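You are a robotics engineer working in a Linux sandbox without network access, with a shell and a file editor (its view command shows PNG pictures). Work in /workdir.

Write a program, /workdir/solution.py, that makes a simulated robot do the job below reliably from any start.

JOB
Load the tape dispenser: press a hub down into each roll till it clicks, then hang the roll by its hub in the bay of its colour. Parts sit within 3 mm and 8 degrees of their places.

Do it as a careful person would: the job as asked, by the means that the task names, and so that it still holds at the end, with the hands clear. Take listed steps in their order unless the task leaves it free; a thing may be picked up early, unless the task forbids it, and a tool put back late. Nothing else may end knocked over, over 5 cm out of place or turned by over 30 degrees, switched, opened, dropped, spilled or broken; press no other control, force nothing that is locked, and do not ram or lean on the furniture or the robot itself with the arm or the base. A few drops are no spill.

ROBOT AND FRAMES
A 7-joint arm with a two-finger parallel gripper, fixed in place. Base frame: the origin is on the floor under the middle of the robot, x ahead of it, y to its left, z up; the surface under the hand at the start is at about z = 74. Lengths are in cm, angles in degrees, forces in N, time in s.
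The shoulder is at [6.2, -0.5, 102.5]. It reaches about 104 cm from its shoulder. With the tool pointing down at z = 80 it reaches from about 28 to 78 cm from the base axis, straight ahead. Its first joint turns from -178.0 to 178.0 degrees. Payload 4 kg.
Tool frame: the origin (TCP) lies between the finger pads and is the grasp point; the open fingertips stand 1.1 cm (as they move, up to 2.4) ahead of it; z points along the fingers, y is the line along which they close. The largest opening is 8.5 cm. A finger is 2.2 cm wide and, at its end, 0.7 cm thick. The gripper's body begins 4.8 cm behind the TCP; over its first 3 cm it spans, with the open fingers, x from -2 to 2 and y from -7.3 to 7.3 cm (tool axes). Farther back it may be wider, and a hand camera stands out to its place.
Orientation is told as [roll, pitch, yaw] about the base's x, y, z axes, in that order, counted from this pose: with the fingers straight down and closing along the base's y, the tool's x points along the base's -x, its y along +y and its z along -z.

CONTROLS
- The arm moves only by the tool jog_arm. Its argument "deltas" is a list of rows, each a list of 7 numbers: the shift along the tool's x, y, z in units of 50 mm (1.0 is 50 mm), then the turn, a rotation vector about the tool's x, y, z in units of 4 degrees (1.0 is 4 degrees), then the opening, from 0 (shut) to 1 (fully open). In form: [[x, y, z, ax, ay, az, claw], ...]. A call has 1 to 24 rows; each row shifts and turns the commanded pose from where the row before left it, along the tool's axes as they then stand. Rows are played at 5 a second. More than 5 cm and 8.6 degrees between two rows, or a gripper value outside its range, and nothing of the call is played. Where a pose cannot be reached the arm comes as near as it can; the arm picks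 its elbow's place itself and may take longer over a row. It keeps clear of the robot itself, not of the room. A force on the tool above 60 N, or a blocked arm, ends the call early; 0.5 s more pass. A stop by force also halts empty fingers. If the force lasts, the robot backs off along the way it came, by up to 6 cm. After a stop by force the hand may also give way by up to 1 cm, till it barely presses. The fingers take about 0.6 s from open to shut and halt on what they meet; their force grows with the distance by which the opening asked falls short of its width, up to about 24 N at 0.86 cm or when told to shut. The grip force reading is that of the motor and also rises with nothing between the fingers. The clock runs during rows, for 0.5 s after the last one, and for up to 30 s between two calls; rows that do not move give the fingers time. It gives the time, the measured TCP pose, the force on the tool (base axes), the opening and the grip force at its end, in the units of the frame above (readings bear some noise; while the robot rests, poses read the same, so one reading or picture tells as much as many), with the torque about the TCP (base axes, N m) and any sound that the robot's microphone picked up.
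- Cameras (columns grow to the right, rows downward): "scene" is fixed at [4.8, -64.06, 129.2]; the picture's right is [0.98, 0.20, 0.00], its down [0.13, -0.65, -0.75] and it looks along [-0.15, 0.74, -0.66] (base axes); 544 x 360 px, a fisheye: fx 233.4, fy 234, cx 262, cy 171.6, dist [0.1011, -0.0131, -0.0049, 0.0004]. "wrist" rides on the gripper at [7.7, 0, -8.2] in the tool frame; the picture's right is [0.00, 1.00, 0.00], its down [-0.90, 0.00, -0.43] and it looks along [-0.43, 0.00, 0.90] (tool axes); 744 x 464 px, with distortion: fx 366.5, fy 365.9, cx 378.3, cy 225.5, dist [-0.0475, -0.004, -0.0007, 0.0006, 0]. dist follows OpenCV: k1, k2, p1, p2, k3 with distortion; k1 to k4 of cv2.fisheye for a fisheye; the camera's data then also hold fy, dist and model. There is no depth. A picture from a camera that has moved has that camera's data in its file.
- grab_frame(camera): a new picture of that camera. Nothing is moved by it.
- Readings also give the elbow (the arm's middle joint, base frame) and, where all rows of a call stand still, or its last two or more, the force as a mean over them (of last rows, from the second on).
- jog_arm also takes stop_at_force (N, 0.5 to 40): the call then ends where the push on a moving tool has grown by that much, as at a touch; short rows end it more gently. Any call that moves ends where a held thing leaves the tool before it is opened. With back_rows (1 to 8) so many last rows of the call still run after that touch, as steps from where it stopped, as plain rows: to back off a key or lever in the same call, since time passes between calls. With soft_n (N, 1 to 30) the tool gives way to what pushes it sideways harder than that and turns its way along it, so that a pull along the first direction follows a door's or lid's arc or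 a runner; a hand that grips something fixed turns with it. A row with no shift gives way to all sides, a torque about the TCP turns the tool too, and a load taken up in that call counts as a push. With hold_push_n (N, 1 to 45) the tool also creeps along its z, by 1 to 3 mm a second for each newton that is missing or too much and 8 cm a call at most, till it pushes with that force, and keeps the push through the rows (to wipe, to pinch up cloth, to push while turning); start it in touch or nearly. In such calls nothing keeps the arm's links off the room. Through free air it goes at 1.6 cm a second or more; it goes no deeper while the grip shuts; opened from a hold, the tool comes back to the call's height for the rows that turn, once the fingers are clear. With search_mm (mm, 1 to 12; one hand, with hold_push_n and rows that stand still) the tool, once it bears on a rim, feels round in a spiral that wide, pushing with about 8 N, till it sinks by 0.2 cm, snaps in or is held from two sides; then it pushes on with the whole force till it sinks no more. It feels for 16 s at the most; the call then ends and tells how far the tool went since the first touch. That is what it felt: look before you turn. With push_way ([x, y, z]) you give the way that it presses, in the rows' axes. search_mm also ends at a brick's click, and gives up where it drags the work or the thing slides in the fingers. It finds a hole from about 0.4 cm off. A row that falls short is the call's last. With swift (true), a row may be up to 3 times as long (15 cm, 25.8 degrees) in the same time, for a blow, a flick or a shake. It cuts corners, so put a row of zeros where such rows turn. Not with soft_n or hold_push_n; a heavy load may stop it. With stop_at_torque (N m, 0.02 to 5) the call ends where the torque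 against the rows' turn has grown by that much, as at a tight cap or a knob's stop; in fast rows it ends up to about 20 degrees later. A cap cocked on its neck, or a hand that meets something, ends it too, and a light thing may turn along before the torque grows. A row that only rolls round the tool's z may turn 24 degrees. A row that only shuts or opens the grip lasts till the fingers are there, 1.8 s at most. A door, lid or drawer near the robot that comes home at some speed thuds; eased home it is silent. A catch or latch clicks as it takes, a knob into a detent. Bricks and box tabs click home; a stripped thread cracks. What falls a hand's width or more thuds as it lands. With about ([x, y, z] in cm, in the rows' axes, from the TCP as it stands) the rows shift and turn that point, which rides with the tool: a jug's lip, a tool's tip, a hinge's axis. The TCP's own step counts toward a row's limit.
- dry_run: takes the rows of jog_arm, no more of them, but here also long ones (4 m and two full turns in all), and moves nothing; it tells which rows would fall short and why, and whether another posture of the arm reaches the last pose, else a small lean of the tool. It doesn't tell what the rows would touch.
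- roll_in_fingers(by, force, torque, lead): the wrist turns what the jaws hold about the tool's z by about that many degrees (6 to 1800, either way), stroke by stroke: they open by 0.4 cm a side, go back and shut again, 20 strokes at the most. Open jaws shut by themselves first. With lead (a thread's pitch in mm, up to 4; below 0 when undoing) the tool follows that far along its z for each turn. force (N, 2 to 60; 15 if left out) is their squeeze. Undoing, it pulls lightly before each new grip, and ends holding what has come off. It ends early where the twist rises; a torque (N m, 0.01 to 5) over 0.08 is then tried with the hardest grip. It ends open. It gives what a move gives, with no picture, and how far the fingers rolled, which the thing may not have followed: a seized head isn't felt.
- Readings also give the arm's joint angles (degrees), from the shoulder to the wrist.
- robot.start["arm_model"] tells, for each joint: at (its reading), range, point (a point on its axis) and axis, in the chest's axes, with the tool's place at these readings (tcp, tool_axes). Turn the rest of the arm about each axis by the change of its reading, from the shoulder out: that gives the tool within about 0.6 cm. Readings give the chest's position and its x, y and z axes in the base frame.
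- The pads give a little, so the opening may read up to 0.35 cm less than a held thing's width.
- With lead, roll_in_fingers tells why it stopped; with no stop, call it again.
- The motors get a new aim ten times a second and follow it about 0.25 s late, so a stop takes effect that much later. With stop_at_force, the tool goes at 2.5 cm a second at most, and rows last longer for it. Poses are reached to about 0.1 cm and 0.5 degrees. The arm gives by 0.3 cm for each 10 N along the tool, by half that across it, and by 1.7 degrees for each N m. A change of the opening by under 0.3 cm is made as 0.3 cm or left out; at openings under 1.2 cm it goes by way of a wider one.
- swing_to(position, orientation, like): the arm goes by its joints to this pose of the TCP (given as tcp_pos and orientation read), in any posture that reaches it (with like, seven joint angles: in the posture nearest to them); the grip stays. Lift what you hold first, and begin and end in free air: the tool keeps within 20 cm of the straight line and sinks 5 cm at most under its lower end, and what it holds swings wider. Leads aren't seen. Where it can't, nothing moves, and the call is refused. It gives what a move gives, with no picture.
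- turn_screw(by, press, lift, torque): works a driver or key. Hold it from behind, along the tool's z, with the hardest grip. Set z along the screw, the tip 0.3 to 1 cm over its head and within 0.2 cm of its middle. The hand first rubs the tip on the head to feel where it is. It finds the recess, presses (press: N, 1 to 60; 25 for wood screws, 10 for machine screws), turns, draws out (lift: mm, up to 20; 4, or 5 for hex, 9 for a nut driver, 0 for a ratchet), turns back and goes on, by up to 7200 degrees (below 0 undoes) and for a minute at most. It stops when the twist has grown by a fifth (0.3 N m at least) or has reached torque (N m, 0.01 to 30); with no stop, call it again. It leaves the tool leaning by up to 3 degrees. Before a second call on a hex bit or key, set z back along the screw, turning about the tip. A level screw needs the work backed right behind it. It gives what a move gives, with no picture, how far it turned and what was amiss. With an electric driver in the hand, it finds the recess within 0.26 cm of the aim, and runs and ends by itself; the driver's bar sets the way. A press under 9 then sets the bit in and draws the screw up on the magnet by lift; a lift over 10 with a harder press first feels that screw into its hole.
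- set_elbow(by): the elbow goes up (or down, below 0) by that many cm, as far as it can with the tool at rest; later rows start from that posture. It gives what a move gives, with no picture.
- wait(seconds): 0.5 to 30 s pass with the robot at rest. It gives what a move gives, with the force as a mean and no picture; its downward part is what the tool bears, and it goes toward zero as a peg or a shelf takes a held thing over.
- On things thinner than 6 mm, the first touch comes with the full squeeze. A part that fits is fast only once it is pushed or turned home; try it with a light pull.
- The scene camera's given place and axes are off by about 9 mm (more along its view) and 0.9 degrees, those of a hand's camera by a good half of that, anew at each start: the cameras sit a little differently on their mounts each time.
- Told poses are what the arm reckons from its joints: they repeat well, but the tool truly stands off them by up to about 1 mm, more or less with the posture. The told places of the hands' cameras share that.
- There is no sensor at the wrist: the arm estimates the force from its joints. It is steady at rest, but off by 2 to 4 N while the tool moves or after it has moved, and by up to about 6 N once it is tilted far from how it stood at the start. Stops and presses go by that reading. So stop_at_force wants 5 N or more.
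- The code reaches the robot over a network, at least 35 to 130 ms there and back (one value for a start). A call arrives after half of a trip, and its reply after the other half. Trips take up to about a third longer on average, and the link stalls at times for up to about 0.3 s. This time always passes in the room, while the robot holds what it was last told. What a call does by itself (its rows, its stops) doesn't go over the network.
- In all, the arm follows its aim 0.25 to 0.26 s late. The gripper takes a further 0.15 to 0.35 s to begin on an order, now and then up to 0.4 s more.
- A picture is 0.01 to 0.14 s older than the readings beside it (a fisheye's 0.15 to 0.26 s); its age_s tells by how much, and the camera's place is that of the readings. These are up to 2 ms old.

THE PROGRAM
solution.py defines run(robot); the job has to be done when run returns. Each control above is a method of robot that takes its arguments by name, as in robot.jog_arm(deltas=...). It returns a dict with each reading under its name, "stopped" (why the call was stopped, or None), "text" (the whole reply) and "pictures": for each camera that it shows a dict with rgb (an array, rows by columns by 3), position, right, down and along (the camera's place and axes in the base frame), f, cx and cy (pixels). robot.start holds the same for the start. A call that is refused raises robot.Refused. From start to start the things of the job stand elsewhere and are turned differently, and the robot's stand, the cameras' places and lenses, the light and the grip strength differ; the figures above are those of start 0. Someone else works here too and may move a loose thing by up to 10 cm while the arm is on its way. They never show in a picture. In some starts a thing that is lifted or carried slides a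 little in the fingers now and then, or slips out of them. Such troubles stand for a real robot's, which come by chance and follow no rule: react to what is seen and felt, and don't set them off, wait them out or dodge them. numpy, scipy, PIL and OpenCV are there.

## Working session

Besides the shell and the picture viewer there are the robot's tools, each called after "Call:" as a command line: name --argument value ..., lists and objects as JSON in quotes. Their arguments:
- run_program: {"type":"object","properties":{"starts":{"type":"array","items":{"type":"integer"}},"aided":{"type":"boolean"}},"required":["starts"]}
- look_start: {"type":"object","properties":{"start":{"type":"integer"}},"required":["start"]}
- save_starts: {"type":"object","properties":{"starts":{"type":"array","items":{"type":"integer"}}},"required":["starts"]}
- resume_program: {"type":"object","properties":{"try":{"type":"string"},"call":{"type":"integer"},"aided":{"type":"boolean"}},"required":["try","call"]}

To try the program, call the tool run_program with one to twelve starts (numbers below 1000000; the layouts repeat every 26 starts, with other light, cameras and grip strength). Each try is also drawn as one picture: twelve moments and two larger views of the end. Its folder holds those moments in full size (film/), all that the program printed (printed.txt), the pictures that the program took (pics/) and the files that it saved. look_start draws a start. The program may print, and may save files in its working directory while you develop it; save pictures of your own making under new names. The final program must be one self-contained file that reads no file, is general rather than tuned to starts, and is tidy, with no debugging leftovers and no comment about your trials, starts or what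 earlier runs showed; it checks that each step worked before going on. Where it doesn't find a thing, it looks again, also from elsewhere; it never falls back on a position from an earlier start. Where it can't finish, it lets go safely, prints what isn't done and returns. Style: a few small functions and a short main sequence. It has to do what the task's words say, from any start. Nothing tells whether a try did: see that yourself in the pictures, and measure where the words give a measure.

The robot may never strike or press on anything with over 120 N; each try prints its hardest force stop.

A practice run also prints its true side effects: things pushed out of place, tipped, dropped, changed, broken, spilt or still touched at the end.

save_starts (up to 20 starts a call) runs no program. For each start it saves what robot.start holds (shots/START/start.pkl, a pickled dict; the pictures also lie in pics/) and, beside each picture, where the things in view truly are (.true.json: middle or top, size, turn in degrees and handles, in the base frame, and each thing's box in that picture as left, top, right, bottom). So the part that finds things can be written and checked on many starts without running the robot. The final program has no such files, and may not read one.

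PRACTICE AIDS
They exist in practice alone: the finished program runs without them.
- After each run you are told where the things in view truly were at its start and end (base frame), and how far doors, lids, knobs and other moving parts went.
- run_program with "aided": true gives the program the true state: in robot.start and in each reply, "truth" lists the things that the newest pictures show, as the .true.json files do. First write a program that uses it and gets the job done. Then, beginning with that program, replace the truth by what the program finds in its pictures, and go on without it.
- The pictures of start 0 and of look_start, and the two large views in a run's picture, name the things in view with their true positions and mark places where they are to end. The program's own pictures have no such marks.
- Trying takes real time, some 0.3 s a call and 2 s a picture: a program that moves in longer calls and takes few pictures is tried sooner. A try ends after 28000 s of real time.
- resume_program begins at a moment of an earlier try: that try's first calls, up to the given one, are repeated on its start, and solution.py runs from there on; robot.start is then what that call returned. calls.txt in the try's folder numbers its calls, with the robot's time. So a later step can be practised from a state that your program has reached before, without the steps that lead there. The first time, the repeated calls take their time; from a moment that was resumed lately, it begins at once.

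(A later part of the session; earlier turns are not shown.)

```bash
cd /workdir; cat src/c_arm.py src/d_scene.py
```

```text
# ---------------------------------------------------------------- the arm

class Arm:
    """The robot's controls and its kinematics."""

    def __init__(self, robot):
        self.robot, self.reply, self.asked = robot, robot.start, robot.start["gripper_width"]
        model = robot.start["arm_model"]
        chest = pose(robot.start["chest position"], np.array(robot.start["chest axes"]).T)
        self.zero, self.limits = np.array(model["at"]), np.array(model["range"])
        self.pivots = apply(chest, np.array(model["point"]))
        self.hinges = unit(np.array(model["axis"]) @ chest[:3, :3].T)
        self.home = chest @ pose(model["tcp"], np.array(model["tool_axes"]).T)
        self.mount, self.held, self.ordered, self.clicked = np.eye(4), None, self.tool, False

    @property
    def tool(self):
        return pose(self.reply["tcp_pos"], Rotation.from_euler("xyz", self.reply["orientation"], True).as_matrix() @ DOWN)

    @property
    def joints(self):
        return np.array(self.reply["joint angles"])

    @property
    def opening(self):
        return min(round(self.reply["gripper_width"], 1), 8.5)

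    @property
    def points(self):
        """The surface of the hand and of what it holds, in the tool's frame."""
        held = [apply(self.held.frame, skin(self.held.shape))] if self.held else []
        return np.vstack([hand_points(self.opening), *held])

    def forward(self, joints):
        """For each posture: the tool's pose, and a point on and the axis of each joint."""
        frames, pivots, hinges = np.tile(np.eye(4), (len(joints), 1, 1)), [], []
        for change, pivot, hinge in zip((joints - self.zero).T, self.pivots, self.hinges):
            pivots.append(frames[:, :3, :3] @ pivot + frames[:, :3, 3])
            hinges.append(frames[:, :3, :3] @ hinge)
            frames[:, :3, :3] = frames[:, :3, :3] @ turn(np.outer(change, hinge))
            frames[:, :3, 3] = pivots[-1] - frames[:, :3, :3] @ pivot
        return frames @ self.home, np.stack(pivots, 1), np.stack(hinges, 1)

    def may_reach(self, tools):
        """A quick test whether the wrist would be within the arm's length of the shoulder."""
        wrist = (tools @ inv(self.home) @ np.r_[self.pivots[5], 1])[..., :3]
        return norm(wrist - self.pivots[1], axis=-1) < norm(np.diff(self.pivots[1:6:2], axis=0), axis=1).sum() + 1

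    def solve(self, tools, joints):
        """Postures that reach the tool poses from the given ones, with the elbow's swivel kept, and their ease."""
        joints = joints.copy()
        for _ in range(22):
            frames, pivots, hinges = self.forward(joints)
            twist = Rotation.from_matrix(tools[:, :3, :3] @ frames[:, :3, :3].swapaxes(1, 2)).as_rotvec()
            error = np.hstack([(tools - frames)[:, :3, 3] / 30, twist])
            slopes = np.dstack([np.cross(hinges, frames[:, None, :3, 3] - pivots) / 30, hinges])
            slopes[:, 2] = 0
            step = (slopes @ np.linalg.solve(slopes.swapaxes(1, 2) @ slopes + 2e-3 * np.eye(6), error[..., None]))[..., 0]
            joints += np.degrees(step / np.maximum(1, 2 * abs(step).max(1, keepdims=True)))
            joints[:, 3] = joints[:, 3].clip(min=5)
        return joints, norm(error, axis=1) < 0.004

    def ease(self, joints):
        """How well a posture keeps off the joint limits and the straight elbow and wrist; below 0 is unfit."""
        room = np.minimum(joints - self.limits[:, 0], self.limits[:, 1] - joints).min(-1)
        room = np.minimum(room, np.minimum(joints[..., 3] - 8, 1.5 * abs(joints[..., 5]) - 10))
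        return np.where(room < 4, -np.inf, room.clip(max=20) / 20 + 0.5 - abs(joints[..., 2]) / 200 - abs(joints[..., 4]) / 700)

    def postures(self, tools, hovers):
        """The easiest posture at each hover pose from which the matching tool pose is reached, with its ease."""
        swivels = (0, -22, 22, -45, 45)
        seeds = np.array([[np.degrees(np.arctan2(t[1, 3], t[0, 3])), 40, s, 70, 0, 50, 0] for s in swivels for t in tools])
        low, low_reached = self.solve(np.tile(tools, (len(swivels), 1, 1)), seeds)
        high, high_reached = self.solve(np.tile(hovers, (len(swivels), 1, 1)), low)
        both = np.stack([low, high])
        both = np.concatenate([both, both * (1, 1, 1, 1, 1, -1, 1) + (0, 0, 0, 0, 180, 0, 180)], 1)
        both -= np.round(both[0] / 360) * 360
        reached = np.tile(low_reached & high_reached & (abs(high - low).max(1) < 40), 2)
        ease = np.where(reached, self.ease(both).min(0), -np.inf).reshape(-1, len(tools))
        best = ease.argmax(0), np.arange(len(tools))
        return both[1].reshape(-1, len(tools), 7)[best], ease[best]

    def note(self, reply):
        self.reply = reply
        self.clicked |= any(sound in str(reply.get("heard")) for sound in ("snap", "click"))
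        if reply["stopped"]:
            self.ordered = self.tool
        if self.held and (self.opening < self.asked + 0.25 or "left the tool" in str(reply["stopped"])):
            self.held = None
            raise Setback("the thing is not in the fingers")

    def play(self, rows, **options):
        self.note(self.robot.jog_arm(deltas=[[*map(float, row), min(self.asked / 8.5, 1.0)] for row in rows], **options))

    def slide(self, goal, step=2.0, force=None):
        """Moves the tool straight to a pose. Returns False if something stopped it on the way."""
        change, self.ordered = inv(self.ordered) @ goal, goal
        twist = Rotation.from_matrix(change[:3, :3]).as_rotvec(degrees=True)
        count = int(max(norm(change[:3, 3]) / step, norm(twist) / 4)) + 1
        rows = [np.r_[change[:3, 3] @ turn(twist * i / count) / 5, twist / 4] / count for i in range(count)]
        for first in range(0, count, 24):
            self.play(rows[first:first + 24], **({"stop_at_force": force} if force else {}))
            if self.reply["stopped"]:
                return False
        return True

    def trace(self, places):
        """Moves the tool through these places without turning it."""
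        steps = np.diff([self.ordered[:3, 3], *places], axis=0) @ self.ordered[:3, :3] / 5
        self.ordered = pose(places[-1], self.ordered[:3, :3])
        self.play(np.pad(steps, ((0, 0), (0, 3))))

    def swing(self, joints, halvings=4):
        goal = self.forward(joints[None])[0][0]
        angles = Rotation.from_matrix(goal[:3, :3] @ DOWN).as_euler("xyz", True)
        try:
            reply = self.robot.swing_to(position=goal[:3, 3].tolist(), orientation=angles.tolist(), like=joints.tolist())
        except self.robot.Refused as refusal:
            if not halvings:
                raise Setback(f"a move was refused: {refusal}")
            self.swing((self.joints + joints) / 2, halvings - 1)
            return self.swing(joints, halvings - 1)
        self.ordered = goal
        self.note(reply)
        if reply["stopped"]:
            raise Setback(f"a move was stopped: {reply['stopped']}")

    def travel(self, joints, relief):
        for stop in route(self, relief, joints):
            self.swing(stop)

    def fingers(self, opening):
        self.asked = opening
        self.play([np.zeros(6)] * 2)

    def look(self):
        picture = self.robot.grab_frame(camera="wrist")["pictures"]["wrist"]
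        return View(picture, Thing(finger_shape(self.opening), self.tool), self.mount)


# ---------------------------------------------------------------- keeping clear

class Relief:
    """Height maps of the things on the table, grown by ever wider margins."""

    CELL, CORNER, SIZE = 0.2, np.array([10, -80]), (550, 850)
    MARGINS = (0.12, 0.25, 0.5, 1.0, 2.0, 4.0, 6.0)

    def __init__(self, things, table):
        heights = np.full(self.SIZE, table, np.float32)
        for thing in things:
            for piece, planes in zip(thing.shape.pieces, thing.shape.planes):
                cells = self.cells(apply(thing.frame, piece))
                window = tuple(slice(low, high + 1) for low, high in zip(cells.min(0), cells.max(0)))
                places = np.moveaxis(np.mgrid[window], 0, -1) * self.CELL + self.CORNER
                planes = planes @ inv(thing.frame)
                rise = np.where(abs(planes[:, 2]) < 1e-4, 1e-4, planes[:, 2])
                levels = -(places @ planes[:, :2].T + planes[:, 3]) / rise
                top = levels[..., rise > 0].min(-1)
                heights[window] = np.maximum(heights[window], np.where(top > levels[..., rise < 0].max(-1), top, 0))
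        disks = [cv2.getStructuringElement(cv2.MORPH_ELLIPSE, (2 * round(m / self.CELL) + 1,) * 2) for m in self.MARGINS]
        self.heights, self.maps = heights, np.dstack([cv2.dilate(heights, disk) + m for disk, m in zip(disks, self.MARGINS)])

    def cells(self, points):
        return np.rint((points[..., :2] - self.CORNER) / self.CELL).astype(int).clip(0, np.subtract(self.SIZE, 1))

    def ground(self, points):
        """The points moved up or down onto the surface."""
        cells = self.cells(points)
        return points * (1, 1, 0) + self.heights[cells[..., 0], cells[..., 1], None] * Z

    def room(self, points):
        """How many of the margins each point keeps."""
        cells = self.cells(points)
        return (points[..., 2:] > self.maps[cells[..., 0], cells[..., 1]]).sum(-1)

    def hand_room(self, tools, points):
        """The margins kept by the hand at each tool pose. Its body is allowed one less than its fingers."""
        return (self.room(apply(tools, points)) - (points[:, 2] < -4)).min(-1).clip(0)

    def arm_clear(self, arm, joints):
        pivots = arm.forward(joints)[1]
        forearm = np.linspace(pivots[:, 3], pivots[:, 5], 8, axis=1)
        return (self.room(forearm) == len(self.MARGINS)).all(1)


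def route(arm, relief, goal):
    """Postures to pass on a way to the goal posture that keeps the hand clear."""
    start, points = arm.joints, arm.points
    ends = arm.forward(np.array([start, goal]))[0]
    wanted, floor = min(4, relief.hand_room(ends, points).min()), min(TABLE + 8, apply(ends, points)[..., 2].min() - 0.5)

    def clear(way):
        joints = np.vstack([spread(a, b, 4) for a, b in zip(way, way[1:])])
        tools = arm.forward(joints)[0]
        return (norm(tools[:, :2, 3], axis=1).min() > 35 and apply(tools, points)[..., 2].min() > floor
                and relief.hand_room(tools, points).min() >= wanted and relief.arm_clear(arm, joints).all())

    for attempt in range(1500):
        shares = np.sort(RANDOM.uniform(0, 1, min(attempt, 1 + attempt % 2)))
        wander = RANDOM.normal((0, -1, 0, 0.5, 0, 0, 0), (0.5, 0.6, 0.5, 1, 1, 1, 1), (len(shares), 7))
        stops = start + np.outer(shares, goal - start) + wander * (2 + attempt / 50)
        way = [start, *stops.clip(arm.limits[:, 0] + 5, arm.limits[:, 1] - 5), goal]
        if clear(way):
            return [q for a, b in zip(way, way[1:]) for q in np.linspace(a, b, int(abs(b - a).max() / 90) + 2)[1:]]
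    raise Setback("no clear way was found")


# ---------------------------------------------------------------- finding the things

LENS = pose((7.7, 0, -8.2), np.array([(0, 1, 0), (-0.902, 0, -0.431), (-0.431, 0, 0.902)]).T)
LOOKOUTS = [(57, -20, 22), (57, 8, 22), (57, 34, 22), (72, 30, 36), (72, 5, 36), (72, -20, 36)]
MAT_TINT = np.array([80, 110, 80])
TINTS = {"cream": (205, 172, 122), "red": (170, 45, 36), "blue": (54, 80, 138), "green": (64, 124, 56)}


def aim(target, distance, heading, lean):
    """The tool pose from which the camera sees the target, with the fingers leaning towards heading."""
    axes = turn((heading - 180) * Z) @ turn(lean * Y) @ DOWN
    return pose(target - axes @ apply(LENS, distance * Z), axes)


def tint_gaps(found):
    """How unlike each found colour is to each of the rolls' tints, with little regard to brightness."""
    gaps = np.log(np.array(found) + 15)[..., None, :] - np.log(np.array(list(TINTS.values())) + 15)
    return norm(gaps - 0.7 * gaps.mean(-1, keepdims=True), axis=-1)


def by_colour(items, found):
    """Gives each of the colours' names to one of the items, by the colours found on them."""
    return {name: items[i] for name, i in zip(TINTS, linear_sum_assignment(tint_gaps(found).T)[1])}


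def is_pale(rgb):
    red, green, blue = np.moveaxis(rgb, -1, 0)
    return (red > 0.97 * green) & (red < 1.55 * blue) & (green > 90)


def rolls_on(block):
    return [Thing(ROLL, pose(hole + 0.95 * Z)) for hole in apply(block.frame, HOLES)]


def in_bore(roll):
    """The frames of a hub that stands in a roll, more or less deep."""
    return [pose(roll.centre + height * Z) for height in (0.2, 0.75, 1.3)]


def resting(shape, tilt):
    """How high the middle of a round part stands over a surface that it touches at this tilt."""
    return -(np.vstack(shape.pieces) @ tipped(0, tilt)[2]).min() * Z


def all_ways(step):
    return [axes for tilt in np.arange(step / 2, 180, step) for axes in headings(step / np.sin(np.radians(tilt)), tilt)]


class Chart:
    """The table as seen from above, at a height over the known things. Colours are scaled to the mat's tint."""

    CELL = 0.4

    def __init__(self, views, things, height):
        xs, ys = np.arange(34, 108, self.CELL), np.arange(-52, 62, self.CELL)
        self.ground = Relief(things, TABLE).ground(grid(xs, ys, [0]).reshape(len(xs), len(ys), 3))
        self.places = self.ground + height * Z
        rgb = colours(views, self.places.reshape(-1, 3)).reshape(self.places.shape)
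        green = self.share(rgb[..., 1] > 1.1 * rgb[..., ::2].max(-1), 2) > 0.7
        count, labels, stats, _ = cv2.connectedComponentsWithStats(green.astype(np.uint8))
        if count < 2 or stats[1:, 4].max() * self.CELL ** 2 < 500:
            raise Setback("the mat was not found")
        self.mat = labels == 1 + stats[1:, 4].argmax()
        self.balance = MAT_TINT / np.median(rgb[self.mat], 0)
        self.rgb = (rgb * self.balance).astype(np.float32)
        red, green, blue = np.moveaxis(self.rgb, 2, 0)
        self.wood = (red > 1.6 * blue) & (red > green) & (green > 1.2 * blue)
        self.dark = (green < 100) & ~self.mat

    def share(self, mask, width):
        return cv2.blur(mask.astype(np.float32), (round(width / self.CELL),) * 2)

    def local(self, thing):
        return np.moveaxis(apply(inv(thing.frame), self.places), 2, 0)

    def blobs(self):
        """Where edges of all directions meet, unlike along a plain border."""
        gx, gy = (cv2.Sobel(np.log(self.rgb + 20), cv2.CV_32F, *order, scale=1 / 8) for order in ((1, 0), (0, 1)))
        weight = 1 / ((gx * gx + gy * gy).sum(2) + 0.04 ** 2)
        xx, xy, yy = (cv2.GaussianBlur(p.sum(2) * weight, (0, 0), 3.5) for p in (gx * gx, gx * gy, gy * gy))
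        return xx + yy - np.hypot(xx - yy, 2 * xy) > 0.25


class Scene:
    """What is known of the things on the table, and the looking that it takes."""

    def __init__(self, arm):
        self.arm, self.fixtures, self.rolls, self.hubs, self.bays = arm, {}, {}, [], {}
        self.calibrated, self.lifted, self.laid_down, self.tries, self.stray = False, None, [], [], 0

    @property
    def things(self):
        return [t for t in (*self.fixtures.values(), *self.rolls.values(), *self.hubs) if t.present]

    def others(self, *without):
        return [thing for thing in self.things if thing not in without]

    def relief(self, *without):
        if "leaflet" not in self.fixtures:
            return Relief([], TABLE + 8)
        return Relief([Thing(SURROUNDINGS, self.fixtures["mat"].frame), *self.others(*without)], TABLE)

    def holes(self):
        """The frames of a roll that lies on a hole of the block, either way up."""
        return [roll.frame @ side for roll in rolls_on(self.fixtures["roll block"]) for side in (np.eye(4), OVER)]

    def seats(self, name):
        """The frames of a roll that hangs in the bay of this colour, either way round."""
        return [self.fixtures["dispenser"].frame @ pose(SEAT + self.bays[name] * X, tipped(way, 90)) for way in (0, 180)]

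    def undone(self):
        """The colours of the rolls that do not yet hang by their hubs in their bays."""
        return [name for name in TINTS if not (name in self.rolls and self.rolls[name].present
                                               and self.rolls[name].shape is LOADED_ROLL and self.rolls[name].sits_in(self.seats(name)))]

    def tries_on(self, part):
        """How often a step was begun on such a part where this one now is."""
        return sum(tried.shape is part.shape and norm(tried.centre - part.centre) < 1.5 for tried in self.tries)

    def look_from(self, tools):
        """Takes a picture from one of the tool poses, the earlier the better."""
        tools, relief = np.array(tools), self.relief()
        joints, ease = self.arm.postures(tools, tools)
        merit = np.where(relief.hand_room(tools, self.arm.points) >= 5, ease, -np.inf) - 0.2 * np.arange(len(tools))
        if merit.max() == -np.inf:
            raise Setback("no place to look from was in reach")
        self.arm.travel(joints[merit.argmax()], relief)
        return self.arm.look()

    def look_at(self, target, distance, side=0, swivel=0):
        bearing = np.degrees(np.arctan2(target[1], target[0]))
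        return self.look_from([shifted(aim(target, distance + back, bearing + swivel * part, lean), turn(bearing * Z) @ Y * side)
                               for back in (0, 6) for part in (1, 0.6) for lean in (22, 32, 44)])

    def survey(self):
        """Looks over the whole table and finds all things afresh."""
        held = [self.lifted] if self.arm.held else []
        if not held:
            self.arm.fingers(8.5)
        places = np.array(LOOKOUTS) + RANDOM.uniform(-self.stray, self.stray, (len(LOOKOUTS), 3))
        views = [self.look_from([aim(np.array([x, y, TABLE]), 41, 0, lean + more) for more in (0, 8)]) for x, y, lean in places]
        self.find_fixtures(views)
        self.hubs, self.laid_down = [part for part in held if part.shape is HUB], []
        self.find_rolls(views, Chart(views, self.fixtures.values(), 1.8), held)
        if any(roll.shape is ROLL for roll in self.rolls.values()):
            self.find_hubs(views, Chart(views, self.things, 1.3))

    def find(self, name, shape, views, centres, rotations):
        """Confirms a fixture where it was last seen, or else searches for it."""
        thing = self.fixtures.get(name)
        if thing:
            before = thing.share
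            fit([thing], views, self.things, FLAT, (3, 2, 2))
        if not thing or thing.share < 0.85 * before:
            guesses = search(shape, views, centres, rotations, blur=2, count=5)
            thing = guesses and best_fit(guesses, views, [], FLAT, (8, 5, 3, 2))
        if not thing or thing.share < 0.3:
            raise Setback(f"the {name} was not found")
        self.fixtures[name] = thing
        return thing

    def find_fixtures(self, views):
        chart = Chart(views, [], 0.6)
        axes = turn(((cv2.minAreaRect(chart.places[chart.mat][:, :2].astype(np.float32))[2] + 45) % 90 - 45) * Z)
        x, y, _ = (chart.places[chart.mat] @ axes).T
        middle = axes @ (x.min() + 27.6, (y.min() + y.max()) / 2, TABLE)
        x, y, _ = chart.local(Thing(MAT, pose(middle, axes)))
        covered = (abs(x + 8) < 20) & (abs(y) < 31) & (chart.share(chart.mat, 9) < 0.2)
        block = self.find("roll block", ROLL_BLOCK, views, chart.places[covered & (chart.share(chart.wood, 15) > 0.3)],
                          headings(3, span=90))
        if not self.calibrated:
            self.calibrate(block, views)
        self.find("mat", MAT, views, around(middle, 2, 0.4), [axes @ a for a in headings(1, span=6)])
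        self.find("leaflet", LEAFLET, views, chart.places[(abs(x - 8) < 5) & (abs(y) < 5)], [axes @ a for a in headings(2, span=30)])
        covered &= norm(chart.places - block.centre, axis=2) > 13
        self.find("hub block", HUB_BLOCK, views, chart.places[covered & (chart.share(chart.wood, 9) > 0.6)], headings(3, span=90))
        dark = chart.share(chart.dark, 16) * covered
        self.find("dispenser", DISPENSER, views, chart.places[(dark > 0.8 * dark.max()) & covered], headings(4))

    def calibrate(self, block, views):
        """Finds how the camera truly sits on the hand, from pictures of the rolls taken from several sides."""
        close = [self.look_at(block.centre, far, swivel=swivel) for far, swivel in ((32, 0), (22, 0), (25, 80), (25, -80))]
        fit([block], views + close, rolls_on(block), FLAT, (24, 20, 20, 16, 12, 10, 8, 6, 5), calibrate=True)
        things = [block, *rolls_on(block)]
        fit(things, views + close, things, FLAT, (8, 6, 5, 3, 3, 2, 2, 2), calibrate=True)
        if sorted(thing.share for thing in things)[-3] < 0.7:
            self.arm.mount[:] = np.eye(4)
            raise Setback("the camera could not be calibrated")
        self.calibrated = True
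        for view in views:
            view.mask_fingers()

    def sort_colours(self, views, chart):
        """Tells which roll on the block and which bay has which colour."""
        rolls = [best_fit(search(ROLL, views, around(roll.centre, 1, 0.2), [np.eye(3)]) + [roll], views, [], FLAT)
                 for roll in rolls_on(self.fixtures["roll block"])]
        self.rolls = by_colour(rolls, [tint(roll, views, rolls) * chart.balance for roll in rolls])
        strips = [apply(self.fixtures["dispenser"].frame, grid((x - 0.4, x, x + 0.4), np.arange(-2, 5.1, 0.5), [0.82])) for x in BAYS]
        self.bays = by_colour(BAYS, [np.median(colours(views, strip), 0) * chart.balance for strip in strips])

    def within_reach(self, chart):
        """The part of the chart that is on the table and not behind the leaflet."""
        x, y, _ = chart.local(self.fixtures["mat"])
        along, across, _ = chart.local(self.fixtures["leaflet"])
        return (abs(y) < 47) & (x > -38) & (x < 22) & ((along < -0.5) | (abs(across) > 22))

    def sift(self, guesses, views, chart, least):
        """Fits the guesses, and yields those that fit so well, the best first, each with its colour."""
        for guess in guesses:
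            size = (6, 4, 3, 2, 2) if guess.shape is not HUB else (4, 3, 2, 2)
            fit([guess], views, self.things, FLAT if abs(guess.axis[2]) > 0.999 else FREE * 0.3, size)
        for guess in sorted(guesses, key=lambda guess: -guess.share):
            taken = [part for part in self.things if part.shape in (HUB, LOADED_ROLL, guess.shape)]
            if guess.share > least and all(norm(guess.centre - part.centre) > 2.4 for part in taken):
                yield guess, tint(guess, views, self.things) * chart.balance

    def find_rolls(self, views, chart, held):
        """Looks for each roll where it was last seen, then in the holes and bays and wherever its colour shows."""
        if not self.rolls:
            self.sort_colours(views, chart)
        for roll in self.rolls.values():
            roll.present = False
        for widely, (i, roll) in itertools.product((False, True), enumerate(self.rolls.values())):
            if roll.present or roll in held:
                continue
            guesses = self.roll_guesses(roll.shape, views, chart, i) if widely else [Thing(roll.shape, roll.frame)]
            for found, colour in self.sift(guesses, views, chart, 0.45 if widely else 0.6):
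                if tint_gaps(colour).argmin() == i:
                    roll.frame, roll.share, roll.present = found.frame, found.share, True
                    break

    def roll_guesses(self, shape, views, chart, colour):
        unlike = chart.share(tint_gaps(chart.rgb)[..., colour].clip(max=0.5), 2.8) + ~self.within_reach(chart)
        ground = chart.ground.reshape(-1, 3)[np.argsort(unlike.ravel())[:700]]
        centres = np.vstack([ground + height * Z for height in np.arange(1.0, 5.6, 0.6)])
        sockets = self.holes() + [seat for name in TINTS for seat in self.seats(name)]
        return [Thing(shape, frame) for frame in sockets] + search(shape, views, centres, all_ways(20), blur=2, count=25)

    def find_hubs(self, views, chart):
        likely = self.within_reach(chart) & chart.blobs() & (chart.share(is_pale(chart.rgb), 1.2) > 0.7)
        ground = (chart.ground[likely][:, None] + grid((-0.1, 0.1), (-0.1, 0.1), [0])).reshape(-1, 3)
        guesses = [guess for tilt in (81, 139) for guess in search(HUB, views, ground + resting(HUB, tilt), headings(10, tilt), count=30)]
        guesses += [Thing(HUB, pose(p)) for p in apply(self.fixtures["hub block"].frame, grid((-3.3, 3.3), (-3.3, 3.3), [2.65]))]
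        guesses += [Thing(HUB, frame) for roll in self.things if roll.shape is ROLL for frame in in_bore(roll)]
        for hub, colour in self.sift(guesses, views, chart, 0.36):
            if is_pale(colour):
                self.hubs.append(hub)

    def examine(self, part):
        """Looks closely at a part that lies askew, from three sides, to learn just how it lies and if it is there."""
        self.arm.fingers(8.5)
        views = [self.look_at(part.centre, 20, side) for side in (-8, 0, 8)]
        guesses = search(part.shape, views, around(part.centre, 1.2, 0.15, (-0.4, 0, 0.4)), all_ways(12.5), blur=1.4, count=8)
        found = best_fit(guesses + [Thing(part.shape, part.frame)], views, self.others(part), FREE)
        part.frame, part.share, part.present = found.frame, found.share, found.share > 0.42

    def confirm(self, thing, view, others=(), freedom=FLAT):
        """Corrects a thing's pose by one more picture, or finds that it has been moved."""
        for way in (freedom, FREE):
            found = best_fit([Thing(thing.shape, thing.frame)], [view], [*others, *self.others(thing)], way, (6, 4, 3, 2, 2))
            if found.share > np.clip(0.65 * thing.share, 0.3, 0.5):
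                thing.frame = found.frame
                return
        raise Setback("a thing is not where it should be")
```

```bash
cd /workdir; cat src/e_plan.py src/f_job.py
```

```text
# ---------------------------------------------------------------- choosing grips

HOVER = 7.0
SPINS = np.array([pose(axes=axes) for axes in headings(10)])
ROOM_MERIT = np.array([-np.inf, -2.5, 0, 1, 1.5, 1.7, 1.7, 1.7])


def grip(lean, across, depth, width, height):
    """A thing's pose in the tool frame.

    Its axis leans from the back of the hand towards the camera. The point at that height on its
    axis lies across from the middle of the pads and by depth behind the fingertips.
    """
    axes = turn((180 - lean) * Y)
    return pose((across, 0, fingertip(width) - depth) - height * axes[:, 2], axes)


class Handling:
    """One way to take a thing: its width there, the opening of the fingers, and the grips to choose from."""

    def __init__(self, width, opening, grips):
        self.width, self.opening, self.grips = width, opening, np.array(grips)
        self.points = hand_points(width, opening)


def hub_handling(width, play, heights, leans, acrosses, depth):
    """All such grips in which the pads keep off the wider parts of the hub."""
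    wider = skin(HUB, 0.3)[abs(skin(HUB, 0.3)[:, 1]) > width / 2 + 0.02]
    grips = [grip(lean, across, depth, width, height) for height, lean, across in grid(heights, leans, acrosses)]
    inside = [(abs(x) < 1.3) & (z < fingertip(width) + 0.2) for x, _, z in (apply(g, wider).T for g in grips)]
    return Handling(width, width + play, [g for g, hit in zip(grips, inside) if not hit.any()])


BY_FLANGE = Handling(3.1, 4.3, [grip(lean, -across * np.clip(lean / 20, -1, 1), 0.6, 3.1, 1.1)
                                for lean in range(-40, 81, 10) for across in (0.45, 0.15)])
STEEP = (-120, -100, -80, -60, 60, 70, 80, 90, 100, 110, 120, 135)
ANY_HUB_HOLD = [hub_handling(3.1, 1.0, [1.1], STEEP, (-0.6, 0, 0.6), 0.55),
                hub_handling(2.6, 1.0, [0, -0.4], STEEP, (-0.7, 0, 0.7), 0.5),
                hub_handling(0.8, 0.9, [-1.95, 1.95], STEEP, (-0.7, 0.7), 0.4),
                Handling(4.5, 5.4, [pose((across, 0, fingertip(4.5) - 0.45), turn(side * X))
                                    for across, side in grid((-0.6, 0, 0.6), (-90, 90))])]
RIM_GRIPS = [grip(lean, 0, 1.0, 5.6, 1.1 * abs(np.sin(np.radians(lean))) + np.cos(np.radians(lean)) - 0.55)
             for lean in (-50, -40, -20, 20, 40, 50, 60, 70, 80)]
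BY_RIM = Handling(5.6, 7.0, RIM_GRIPS + [g @ OVER for g in RIM_GRIPS])
ANY_HOLD = {HUB: ANY_HUB_HOLD, ROLL: [BY_RIM], LOADED_ROLL: [BY_RIM]}
ON_FLANGE = Handling(1.6, 1.6, [grip(lean, -1.1 * np.sign(lean), 0, 1.6, 1.25) for lean in (-20, -10, 10, 20, 30, 40)])


def raised(tools, by):
    """The tool poses lifted as steeply as the fingers can go without moving along their closing line."""
    closing, result = tools[..., :3, 1], tools.copy()
    result[..., :3, 3] += by * unit(Z - closing * closing[..., 2:])
    return result


class Choice:
    """For each grip and each frame of a round thing: the best tool pose, the posture above it, and their merit."""

    def __init__(self, arm, relief, frames, grips, points):
        tools = np.array(frames)[None, :, None] @ SPINS @ inv(grips)[:, None, None]
        merit, joints = np.full(tools.shape[:3], -np.inf), np.zeros(tools.shape[:3] + (7,))
        usable = (tools[..., 2, 2] < -0.1) & (abs(tools[..., 2, 1]) < 0.45) & arm.may_reach(tools)
        merit[usable] = ROOM_MERIT[[relief.hand_room(np.array([t, raised(t, 2)]), points).min() for t in tools[usable]]]
        usable = np.isfinite(merit)
        if usable.any():
            joints[usable], ease = arm.postures(tools[usable], raised(tools[usable], HOVER))
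            merit[usable] += ease - 3 * abs(tools[usable][:, 2, 1]) - 1.3 * tools[usable][:, 2, 0] ** 4
        best = *np.indices(merit.shape[:2]), merit.argmax(2)
        self.merit, self.tool, self.joints = merit[best], tools[best], joints[best]


class Goals:
    """Frames in which a part may be set down, and how welcome each is.

    They ride on the target, if there is one. The part may go in deeper by sink, as far as the fingers allow.
    """

    def __init__(self, target, frames, bonus=0, sink=0):
        self.target, self.frames, self.bonus, self.sink = target, np.array(frames), bonus, sink
        self.origin = target and target.frame

    def now(self, i):
        return self.target.frame @ inv(self.origin) @ self.frames[i] if self.target else self.frames[i]


class Move:
    """The best way to take a part with one handling, so that it can be set down in one of the goals."""

    def __init__(self, scene, part, handling, goals):
        self.part, self.handling, self.goals, self.merit = part, handling, goals, -np.inf
        relief = scene.relief(part)
        picks = Choice(scene.arm, relief, [part.frame], handling.grips, handling.points)
        best = [i for i in np.argsort(-picks.merit[:, 0])[:12] if np.isfinite(picks.merit[i, 0])]
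        if best and len(goals.frames):
            places = Choice(scene.arm, relief, goals.frames, handling.grips[best], handling.points)
            merit = (picks.merit[best] + places.merit + goals.bonus).max(1) + RANDOM.normal(0, 0.1 * scene.stray, len(best))
            i = best[merit.argmax()]
            self.merit, self.grip, self.tool, self.joints = merit.max(), handling.grips[i], picks.tool[i, 0], picks.joints[i, 0]


def best_move(moves):
    return max(moves, key=lambda move: move.merit)


def bores(roll):
    """Where a hub goes into a roll. Far rolls come first, while the hand still has room beside them."""
    return Goals(roll, [pose(roll.centre + 1.5 * Z)], norm(roll.centre[:2]) / 15 - 5, sink=1.3)


def free_holes(scene, roll):
    relief = scene.relief(roll)
    frames = [shifted(hole, 0.1 * Z) for hole in scene.holes() if relief.room(hole[:3, 3] + 2 * circle(8)).min() > 1]
    return Goals(scene.fixtures["roll block"], frames, -2.0, sink=0.1)


def resting_places(scene, part):
    """Where a part can be set down on the way, so that it is handy for taking it up again."""
    if part.shape is not HUB:
        return free_holes(scene, part)
    relief = scene.relief(part)
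    spots = apply(scene.fixtures["mat"].frame, grid(np.arange(-22, 0, 3), np.arange(-24, 25, 3), [0.6]))
    spots = spots[relief.room(spots + 4.2 * Z) >= 6]
    spots = spots[np.argsort(norm(spots[:, :2] - (58, 0), axis=1))[:24:2]]
    frames = [pose(spot + resting(HUB, 81), tipped(heading, 81)) for spot in spots for heading in range(90, 271, 45)]
    handy = Choice(scene.arm, relief, frames, BY_FLANGE.grips[-5:-4], BY_FLANGE.points).merit[0].clip(min=-2)
    askew = [pose(spots[0] + resting(HUB, tilt), axes) for tilt in (20, 50, 139) for axes in headings(60, tilt)]
    return Goals(None, frames + askew, np.r_[handy - 3.5, np.full(len(askew), -12)])


# ---------------------------------------------------------------- taking and setting down

def lower(arm, tool, force=8):
    """Comes down to a tool pose, feeling for the last part of the way. Returns by how much it fell short."""
    if arm.slide(raised(tool, 3.2), 0.5, 12):
        arm.slide(tool, 0.15, force)
    return arm.tool[2, 3] - tool[2, 3]


def take(scene, move):
    arm, part, handling = scene.arm, move.part, move.handling
    arm.fingers(handling.opening)
    arm.travel(move.joints, scene.relief())
    before = part.frame
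    scene.confirm(part, arm.look())
    if lower(arm, part.frame @ inv(before) @ move.tool) > 0.3:
        raise Setback("the fingers met something")
    arm.fingers(max(handling.width - 1.1, 0))
    if abs(arm.opening - handling.width + 0.1) > 0.35:
        arm.fingers(handling.opening)
        raise Setback("the fingers did not close on the part")
    arm.held, scene.lifted, part.present = Thing(part.shape, move.grip), part, False
    if not arm.slide(shifted(arm.ordered, HOVER * Z), 0.8):
        raise Setback("the part could not be lifted")


def locate_held(scene, view):
    """Measures how the held part sits in the fingers, and returns it as it stands in the room."""
    arm = scene.arm
    held = Thing(arm.held.shape, arm.tool @ arm.held.frame)
    slides, others = np.arange(-1.2, 1.3, 0.1), [view.fingers, *scene.things]
    centres = held.centre + grid(slides, [0], slides) @ arm.tool[:3, :3].T
    guesses = [Thing(held.shape, held.frame), *search(held.shape, [view], centres, [held.frame[:3, :3]], blur=2)]
    found = best_fit(guesses, [view], others, SLIDING, (6, 4, 3, 2))
    fit([found], [view], others, SLIDING + (0, 0, 0, 0.5, 0.5, 0.5), (3, 3, 2, 2))
    if found.share < 0.55:
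        rotations = [turn(by * arm.tool[:3, 1]) @ held.frame[:3, :3] for by in range(-48, 49, 8)]
        turned = best_fit(search(held.shape, [view], centres, rotations, blur=2, count=4) or guesses, [view], others, FREE)
        found = turned if turned.share > found.share + 0.2 else found
    if found.share < 0.35:
        return held
    arm.held.frame = inv(arm.tool) @ found.frame
    return found


def aligned(arm, goal):
    """The tool pose nearest to the present one that brings the held part to the goal, in any spin about its axis."""
    axis = (arm.tool @ arm.held.frame)[:3, 2]
    axes = turn(unit(np.cross(axis, goal[:3, 2])) * angle(axis, goal[:3, 2])) @ arm.tool[:3, :3]
    return pose(goal[:3, 3] - axes @ arm.held.frame[:3, 3], axes)


def lower_held(scene, goal, sink, points):
    """Lowers the held part into the goal, looking at it on the way. Returns whether it got there."""
    arm, relief = scene.arm, scene.relief()
    for height, step, force in ((3.0, 0.5, 12), (0, 0.15, 8)):
        tools = np.array([shifted(aligned(arm, goal), -deeper * Z) for deeper in np.arange(0, sink + 0.05, 0.1)])
        tool = shifted(tools[(relief.hand_room(tools[1:], points) >= 2).sum()], height * Z)
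        meant = tool @ arm.held.frame
        arm.slide(tool, step, force)
        found = locate_held(scene, arm.look())
    return found.sits_in([meant], 0.35)


def deliver(scene, goals):
    """Brings the held part into one of the goals and lets go of it there."""
    arm, part = scene.arm, scene.lifted
    for _ in range(3):
        hold = Handling(arm.opening, arm.opening + 1.2, [arm.held.frame])
        choice = Choice(arm, scene.relief(), goals.frames, hold.grips, hold.points)
        merit = choice.merit[0] + goals.bonus + RANDOM.normal(0, 0.1 * scene.stray, len(goals.frames))
        if merit.max() == -np.inf:
            break
        arm.travel(choice.joints[0, merit.argmax()], scene.relief())
        view = arm.look()
        held = locate_held(scene, view)
        if goals.target:
            scene.confirm(goals.target, view, [held])
        goal = goals.now(merit.argmax())
        if angle(held.axis, goal[:3, 2]) < 10 and lower_held(scene, goal, goals.sink, hold.points):
            part.frame, part.present, arm.held = shifted(goal, -goals.sink * Z), True, None
            arm.fingers(hold.opening)
            back_off(scene)
            return True
        back_off(scene)
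    raise Setback("the part could not be set down")


def back_off(scene):
    """Lifts the hand, if it is down among the things."""
    arm = scene.arm
    if scene.relief().hand_room(arm.tool, arm.points) < 6:
        arm.slide(shifted(arm.ordered, HOVER * Z) if arm.held else raised(arm.ordered, HOVER), 1.0)


def transfer(scene, part, handling, aims):
    """Moves a part to one of its aims, or first lays it down handier. Returns False if it cannot be taken."""
    if not part.level:
        scene.examine(part)
    if not part.present:
        return False
    move = best_move(Move(scene, part, handling, goals) for goals in aims)
    if move.merit < 2.5 and part not in scene.laid_down:
        goals = resting_places(scene, part)
        move = best_move([move, *(Move(scene, part, other, goals) for other in ANY_HOLD[part.shape])])
        scene.laid_down.append(part)
    if move.merit == -np.inf:
        return False
    take(scene, move)
    return deliver(scene, move.goals)


# ---------------------------------------------------------------- the job

def nearest_hole(scene, roll):
    return min((hole[:3, 3] for hole in scene.holes()), key=lambda hole: norm(hole - roll.centre))


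def rub_and_press(arm, start, home, radius):
    """Touches the flange, rubs it round so that the hub's lower end drops into the block's hole, and presses."""
    level = max(-0.1, lower(arm, start, 6) - 0.35)
    turns = np.linspace(0, 1, 20)[:, None]
    spiral = radius * turns * (np.cos(16 * turns) * X + np.sin(16 * turns) * Y)
    arm.trace(np.vstack([start[:3, 3], start[:3, 3] / 2 + home[:3, 3] / 2, home[:3, 3] + spiral, home[:3, 3]]) + level * Z)
    arm.slide(home, 0.15, 6)
    arm.slide(shifted(home, -1.8 * Z), 0.08, 36)
    arm.slide(raised(home, HOVER), 1.0)


def press_home(scene, hub, roll):
    """Presses a hub that stands in a roll till it clicks, with a fingertip on each side of its pin."""
    arm = scene.arm
    choice = Choice(arm, scene.relief(roll, hub), [pose(roll.centre)], ON_FLANGE.grips, ON_FLANGE.points)
    best = np.unravel_index(choice.merit.argmax(), choice.merit.shape)
    if choice.merit[best] == -np.inf:
        return False
    from_hub, arm.clicked = shifted(choice.tool[best], -roll.centre), False
    arm.fingers(ON_FLANGE.opening)
    arm.travel(choice.joints[best], scene.relief())
    for radius in (0.2, 0.35, 0.35, 0.35):
        view = arm.look()
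        for thing, freedom in ((scene.fixtures["roll block"], FLAT), (roll, FLAT), (hub, SLIDING)):
            scene.confirm(thing, view, freedom=freedom)
        if not hub.sits_in(in_bore(roll)):
            raise Setback("a hub does not stand straight in its roll")
        hole = nearest_hole(scene, roll)
        rub_and_press(arm, shifted(from_hub, np.r_[roll.centre[:2], hole[2]]), shifted(from_hub, hole), radius)
        roll.frame, hub.frame = pose(hole), pose(hole + 0.2 * Z)
        if arm.clicked:
            roll.shape, hub.present = LOADED_ROLL, False
            return True
    raise Setback("a hub did not click")


def hang(scene, roll, name):
    if not transfer(scene, roll, BY_RIM, [Goals(scene.fixtures["dispenser"], scene.seats(name), (1, 0))]):
        return False
    scene.confirm(roll, scene.arm.look(), freedom=FREE)
    return True


def due_steps(scene):
    """What can be done next, in the order of the job: each a function, the part that it moves, and more arguments."""
    hubs, bare, loaded = ([part for part in scene.things if part.shape is shape] for shape in (HUB, ROLL, LOADED_ROLL))
    filled = {roll: hub for roll in bare for hub in hubs if hub.sits_in(in_bore(roll)) and roll.sits_in(scene.holes(), 1.0)}
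    ready = [roll for roll in bare if roll not in filled and roll.sits_in(scene.holes(), 0.35)]
    steps = [(press_home, hub, roll) for roll, hub in filled.items()]
    steps += [(transfer, roll, BY_RIM, [free_holes(scene, roll)]) for roll in bare if roll not in (*filled, *ready)]
    steps += [(transfer, hub, BY_FLANGE, [bores(roll) for roll in ready]) for hub in hubs if ready and hub not in filled.values()]
    hangs = [(hang, scene.rolls[name], name) for name in scene.undone() if scene.rolls[name] in loaded]
    return steps + sorted(hangs, key=lambda step: norm(step[1].centre))


def next_step(scene):
    """Does the first step that is due, putting off those that have failed before. Returns False if none can be done."""
    if scene.arm.held:
        return deliver(scene, resting_places(scene, scene.lifted))
    for step, part, *arguments in sorted(due_steps(scene), key=lambda due: scene.tries_on(due[1]) // 2):
        scene.tries.append(Thing(part.shape, part.frame))
        if step(scene, part, *arguments):
            return True
    return False


def let_go_safely(scene):
    """Sets what is still held down on whatever is under it, and lifts the hand clear."""
    arm = scene.arm
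    if arm.held:
        arm.held = None
        arm.slide(shifted(arm.ordered, (TABLE + 3 - arm.ordered[2, 3]) * Z), 0.3, 8)
        arm.fingers(min(arm.opening + 1.2, 8.5))
    back_off(scene)


def run(robot):
    scene = Scene(Arm(robot))
    for attempt in range(16):
        scene.stray = min(attempt, 4)
        try:
            back_off(scene)
            scene.survey()
            if not scene.undone():
                return print("All four rolls hang in their bays.")
            while next_step(scene):
                pass
        except Setback as setback:
            print(f"Looking again: {setback}.")
    let_go_safely(scene)
    print("Not done, or not seen to be done: the", ", ".join(scene.undone()) or "last", "roll.")
```

```bash
cd /workdir; cat dev/dbg.py; cat lg.sh dev/first.sh dev/m.py mk.sh; ls dev runs
```

```text
# ---- debugging wrappers (not part of the final program)
import pickle, time, traceback
np.set_printoptions(suppress=True, linewidth=200, precision=2, legacy='1.25')
LOG = open('log.txt', 'w'); STATE = dict(n=0, t=0, truth=None, view=None)
def log(*a): print(f"[{STATE['t']:.0f}]", *a, file=LOG, flush=True)
class Spy:
    def __init__(self, robot): self._r = robot; self.start = robot.start; self.Refused = robot.Refused; self.calls = 0
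    def __getattr__(self, name):
        def call(**k):
            r = getattr(self._r, name)(**k); self.calls += 1; STATE['t'] = r.get('time', STATE['t'])
            if name == 'grab_frame':
                STATE['truth'] = r.get('truth'); STATE['pic'] = r['pictures'][k['camera']]
            elif name == 'jog_arm' or r['stopped']:
                extra = {a: b for a, b in r.items() if a not in ('time', 'tcp_pos', 'orientation', 'force', 'moment', 'gripper_width', 'grasp_force', 'joint angles', 'elbow', 'chest position', 'chest axes', 'text', 'pictures', 'truth', 'mean force') and b and 'joints allow' not in a and not a.startswith('stopped in')}
                if r['stopped']: extra['stopped'] = r['stopped'][:60]
                log(f'  #{self.calls}', name[:3], len(k.get('deltas', [])), k.get('stop_at_force', ''), r['tcp_pos'], 'F', r['force'], 'w', r['gripper_width'], extra or '')
            return r
        return call
_look = Arm.look
def look(self):
    v = _look(self); v.n = STATE['n']; STATE['n'] += 1; v.truth = STATE['truth']
    d = dict(STATE['pic']); d.update(truth=v.truth, tcp=self.reply['tcp_pos'], ori=self.reply['orientation'], width=self.opening, mount=self.mount.copy())
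    d['rgb'] = cv2.imencode('.png', d['rgb'])[1]
    pickle.dump(d, open(f'v{v.n:03}.pk', 'wb')); log('look', v.n, f'#{self.robot.calls}', self.joints.round()); return v
Arm.look = look
NAMES = {id(s): n for n, s in list(globals().items()) if isinstance(s, Shape)}
_best_fit = best_fit
def best_fit(guesses, views, others, *a, **k):
    first = guesses[0].frame.copy() if guesses else None
    t = _best_fit(guesses, views, others, *a, **k); v = views[-1]; STATE['k'] = STATE.get('k', 0) + 1
    near = [np.array(u['centre']) for u in (v.truth or []) if 'centre' in u]
    log('fit', NAMES[id(t.shape)], 'view', v.n, f'share {t.share:.2f}', t.centre, t.axis, 'moved', t.centre - first[:3, 3], f'{angle(t.axis, first[:3, 2]):.1f}', ('err', min((t.centre - p for p in near), key=norm)) if near else '')
    if len(views) < 4:
        im = np.ascontiguousarray(v.image.clip(0, 255).astype(np.uint8)[..., ::-1])
        pts = t.edges(v.eye)[0]
        for p in v.project(pts[visible(pts, t, v, others)]): cv2.circle(im, tuple(np.round(p * 16).astype(int)), 9, (255, 0, 255), -1, cv2.LINE_AA, 4)
        cv2.putText(im, f'{NAMES[id(t.shape)]} {t.share:.2f}', (4, 40), 0, .6, (0, 255, 255), 1)
        cv2.imwrite(f"f{v.n:03}_{STATE['k']}.jpg", im)
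    return t
def traced(name):
    f = globals()[name]
    def g(*a, **k):
        log('>', name, *[x for x in a if isinstance(x, (str, int, float, np.integer))])
        r = f(*a, **k)
        if isinstance(r, (float, bool, np.bool_)): log('<', name, round(r, 2))
        return r
    globals()[name] = g
for _n in ('press_home', 'hang', 'take', 'lower', 'deliver', 'transfer', 'lower_held', 'back_off', 'let_go_safely', 'rub_and_press'):
    if _n in globals(): traced(_n)
_init = Setback.__init__
def init(self, *a): _init(self, *a); log('SETBACK', *a)
Setback.__init__ = init
_move = Move.__init__
def move(self, scene, thing, handling, *a, **k):
    _move(self, scene, thing, handling, *a, **k)
    if self.merit > -99: log(f"move w{handling.width} merit {self.merit:.1f} lean {np.degrees(np.arctan2(self.grip[0, 2], -self.grip[2, 2])):.0f}", self.goals.frames[0][:3, 3])
Move.__init__ = move
_slide = Arm.slide
def slide(self, goal, *a, **k):
    r = _slide(self, goal, *a, **k); log('     off', (self.tool - goal)[:3, 3], f'{np.degrees(Rotation.from_matrix(self.tool[:3, :3] @ goal[:3, :3].T).magnitude()):.1f}'); return r
Arm.slide = slide
_survey = Scene.survey
def survey(self):
    log('> survey'); _survey(self)
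    log('survey', {k: (t.centre[:2].round(1).tolist(), round(t.share, 2)) for k, t in self.fixtures.items()})
    log('survey', {k: (t.centre.round(1).tolist(), int(angle(t.axis, Z)), round(t.share, 2), t.present) for k, t in self.rolls.items()})
    log('survey', [(t.centre.round(1).tolist(), int(angle(t.axis, Z)), round(t.share, 2)) for t in self.hubs])
Scene.survey = survey
_run = run
def run(robot):
    try: _run(Spy(robot))
    except Exception as e:
        log(traceback.format_exc()); print('EXC', repr(e))
    log('END', time.process_time())
#!/bin/bash
# lg.sh dir [from-pattern] : compact log
sed -e "s/\"joints allow[^]]*\]//" -e "s/'mean force': \[[^]]*\],* *//" -e 's/{, */{/; s/, *}/}/; s/{}//' -e "s/array//g" -e "s/  */ /g" "$1/log.txt" | cut -c1-${W:-200}
#!/bin/bash
# first.sh dir pattern nth before : lines before the nth match
n=$(grep -n "$2" $1/log.txt | sed -n "${3:-1}p" | cut -d: -f1); head -n $n $1/log.txt > /tmp/cut/log.txt
W=${W:-140} ./lg.sh /tmp/cut | grep -v " off \[\|look \|> back_off\|> lower$" | sed -e "s/('err', (/err /; s/))//; s/share //; s/view /v/" | tail -n ${4:-14}
import sys, glob, cv2, numpy as np
d = sys.argv[1]; ims = []
for a in sys.argv[2:]:
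    if ':' in a: d, a = 'runs/' + a.split(':')[0], a.split(':')[1]
    v, _, k = a.partition('.')
    f = sorted(glob.glob(f'{d}/f{int(v):03}_*.jpg'), key=lambda f: int(f.split('_')[-1][:-4]))[int(k or 0)]
    im = cv2.imread(f); m = (im[..., 0] > 150) & (im[..., 2] > 150) & (im[..., 1] < im[..., 2] - 70) & (im[..., 1] < im[..., 0] - 70)
    ys, xs = np.nonzero(m); c = (int(np.median(xs)), int(np.median(ys))) if len(xs) else (372, 280); r = 100
    im = cv2.copyMakeBorder(im, r, r, r, r, 0)[c[1]:c[1] + 2 * r, c[0]:c[0] + 2 * r]
    im = cv2.resize(im, None, fx=1.6, fy=1.6, interpolation=cv2.INTER_CUBIC); cv2.putText(im, d[-3:] + ' ' + a, (4, 16), 0, .5, (0, 255, 255), 1); ims.append(im)
n = 4; ims += [0 * ims[0]] * (-len(ims) % n)
cv2.imwrite('/tmp/o.jpg', np.vstack([np.hstack(ims[i:i + n]) for i in range(0, len(ims), n)]))
#!/bin/bash
cd /workdir; if [ "$1" = final ]; then cat src/*.py > solution.py; else cat src/*.py dev/dbg.py "$@" > solution.py; fi; python -m py_compile solution.py
dev:
base.py
cal11.npy
dbg.py
e1.py
e2.py
e3.py
e4.py
first.sh
h1.py
h2.py
h3.py
kin.py
m.py
m1.py
m2.py
m3.py
meas.py
model.py
p1.py
p2.py
p3.py
p4.py
p5.py
p6.py
p7.py
p8.py
q1.py
q2.py
q3.py
t.py
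v1.py
v2.py
v3.py
v4.py
v5.py
x1.py

runs:
002_start1
004_start11
005_start11
006_start11
007_start3
008_start104
008_start105
008_start106
008_start109
008_start111
008_start114
008_start116
008_start120
008_start121
008_start125
008_start128
008_start129
009_start105
010_start121
010_start128
010_start129
011_start121
011_start128
011_start129
012_start105
012_start121
012_start128
012_start129
013_start121
014_start130
014_start131
014_start132
014_start133
014_start134
014_start135
014_start136
014_start137
```

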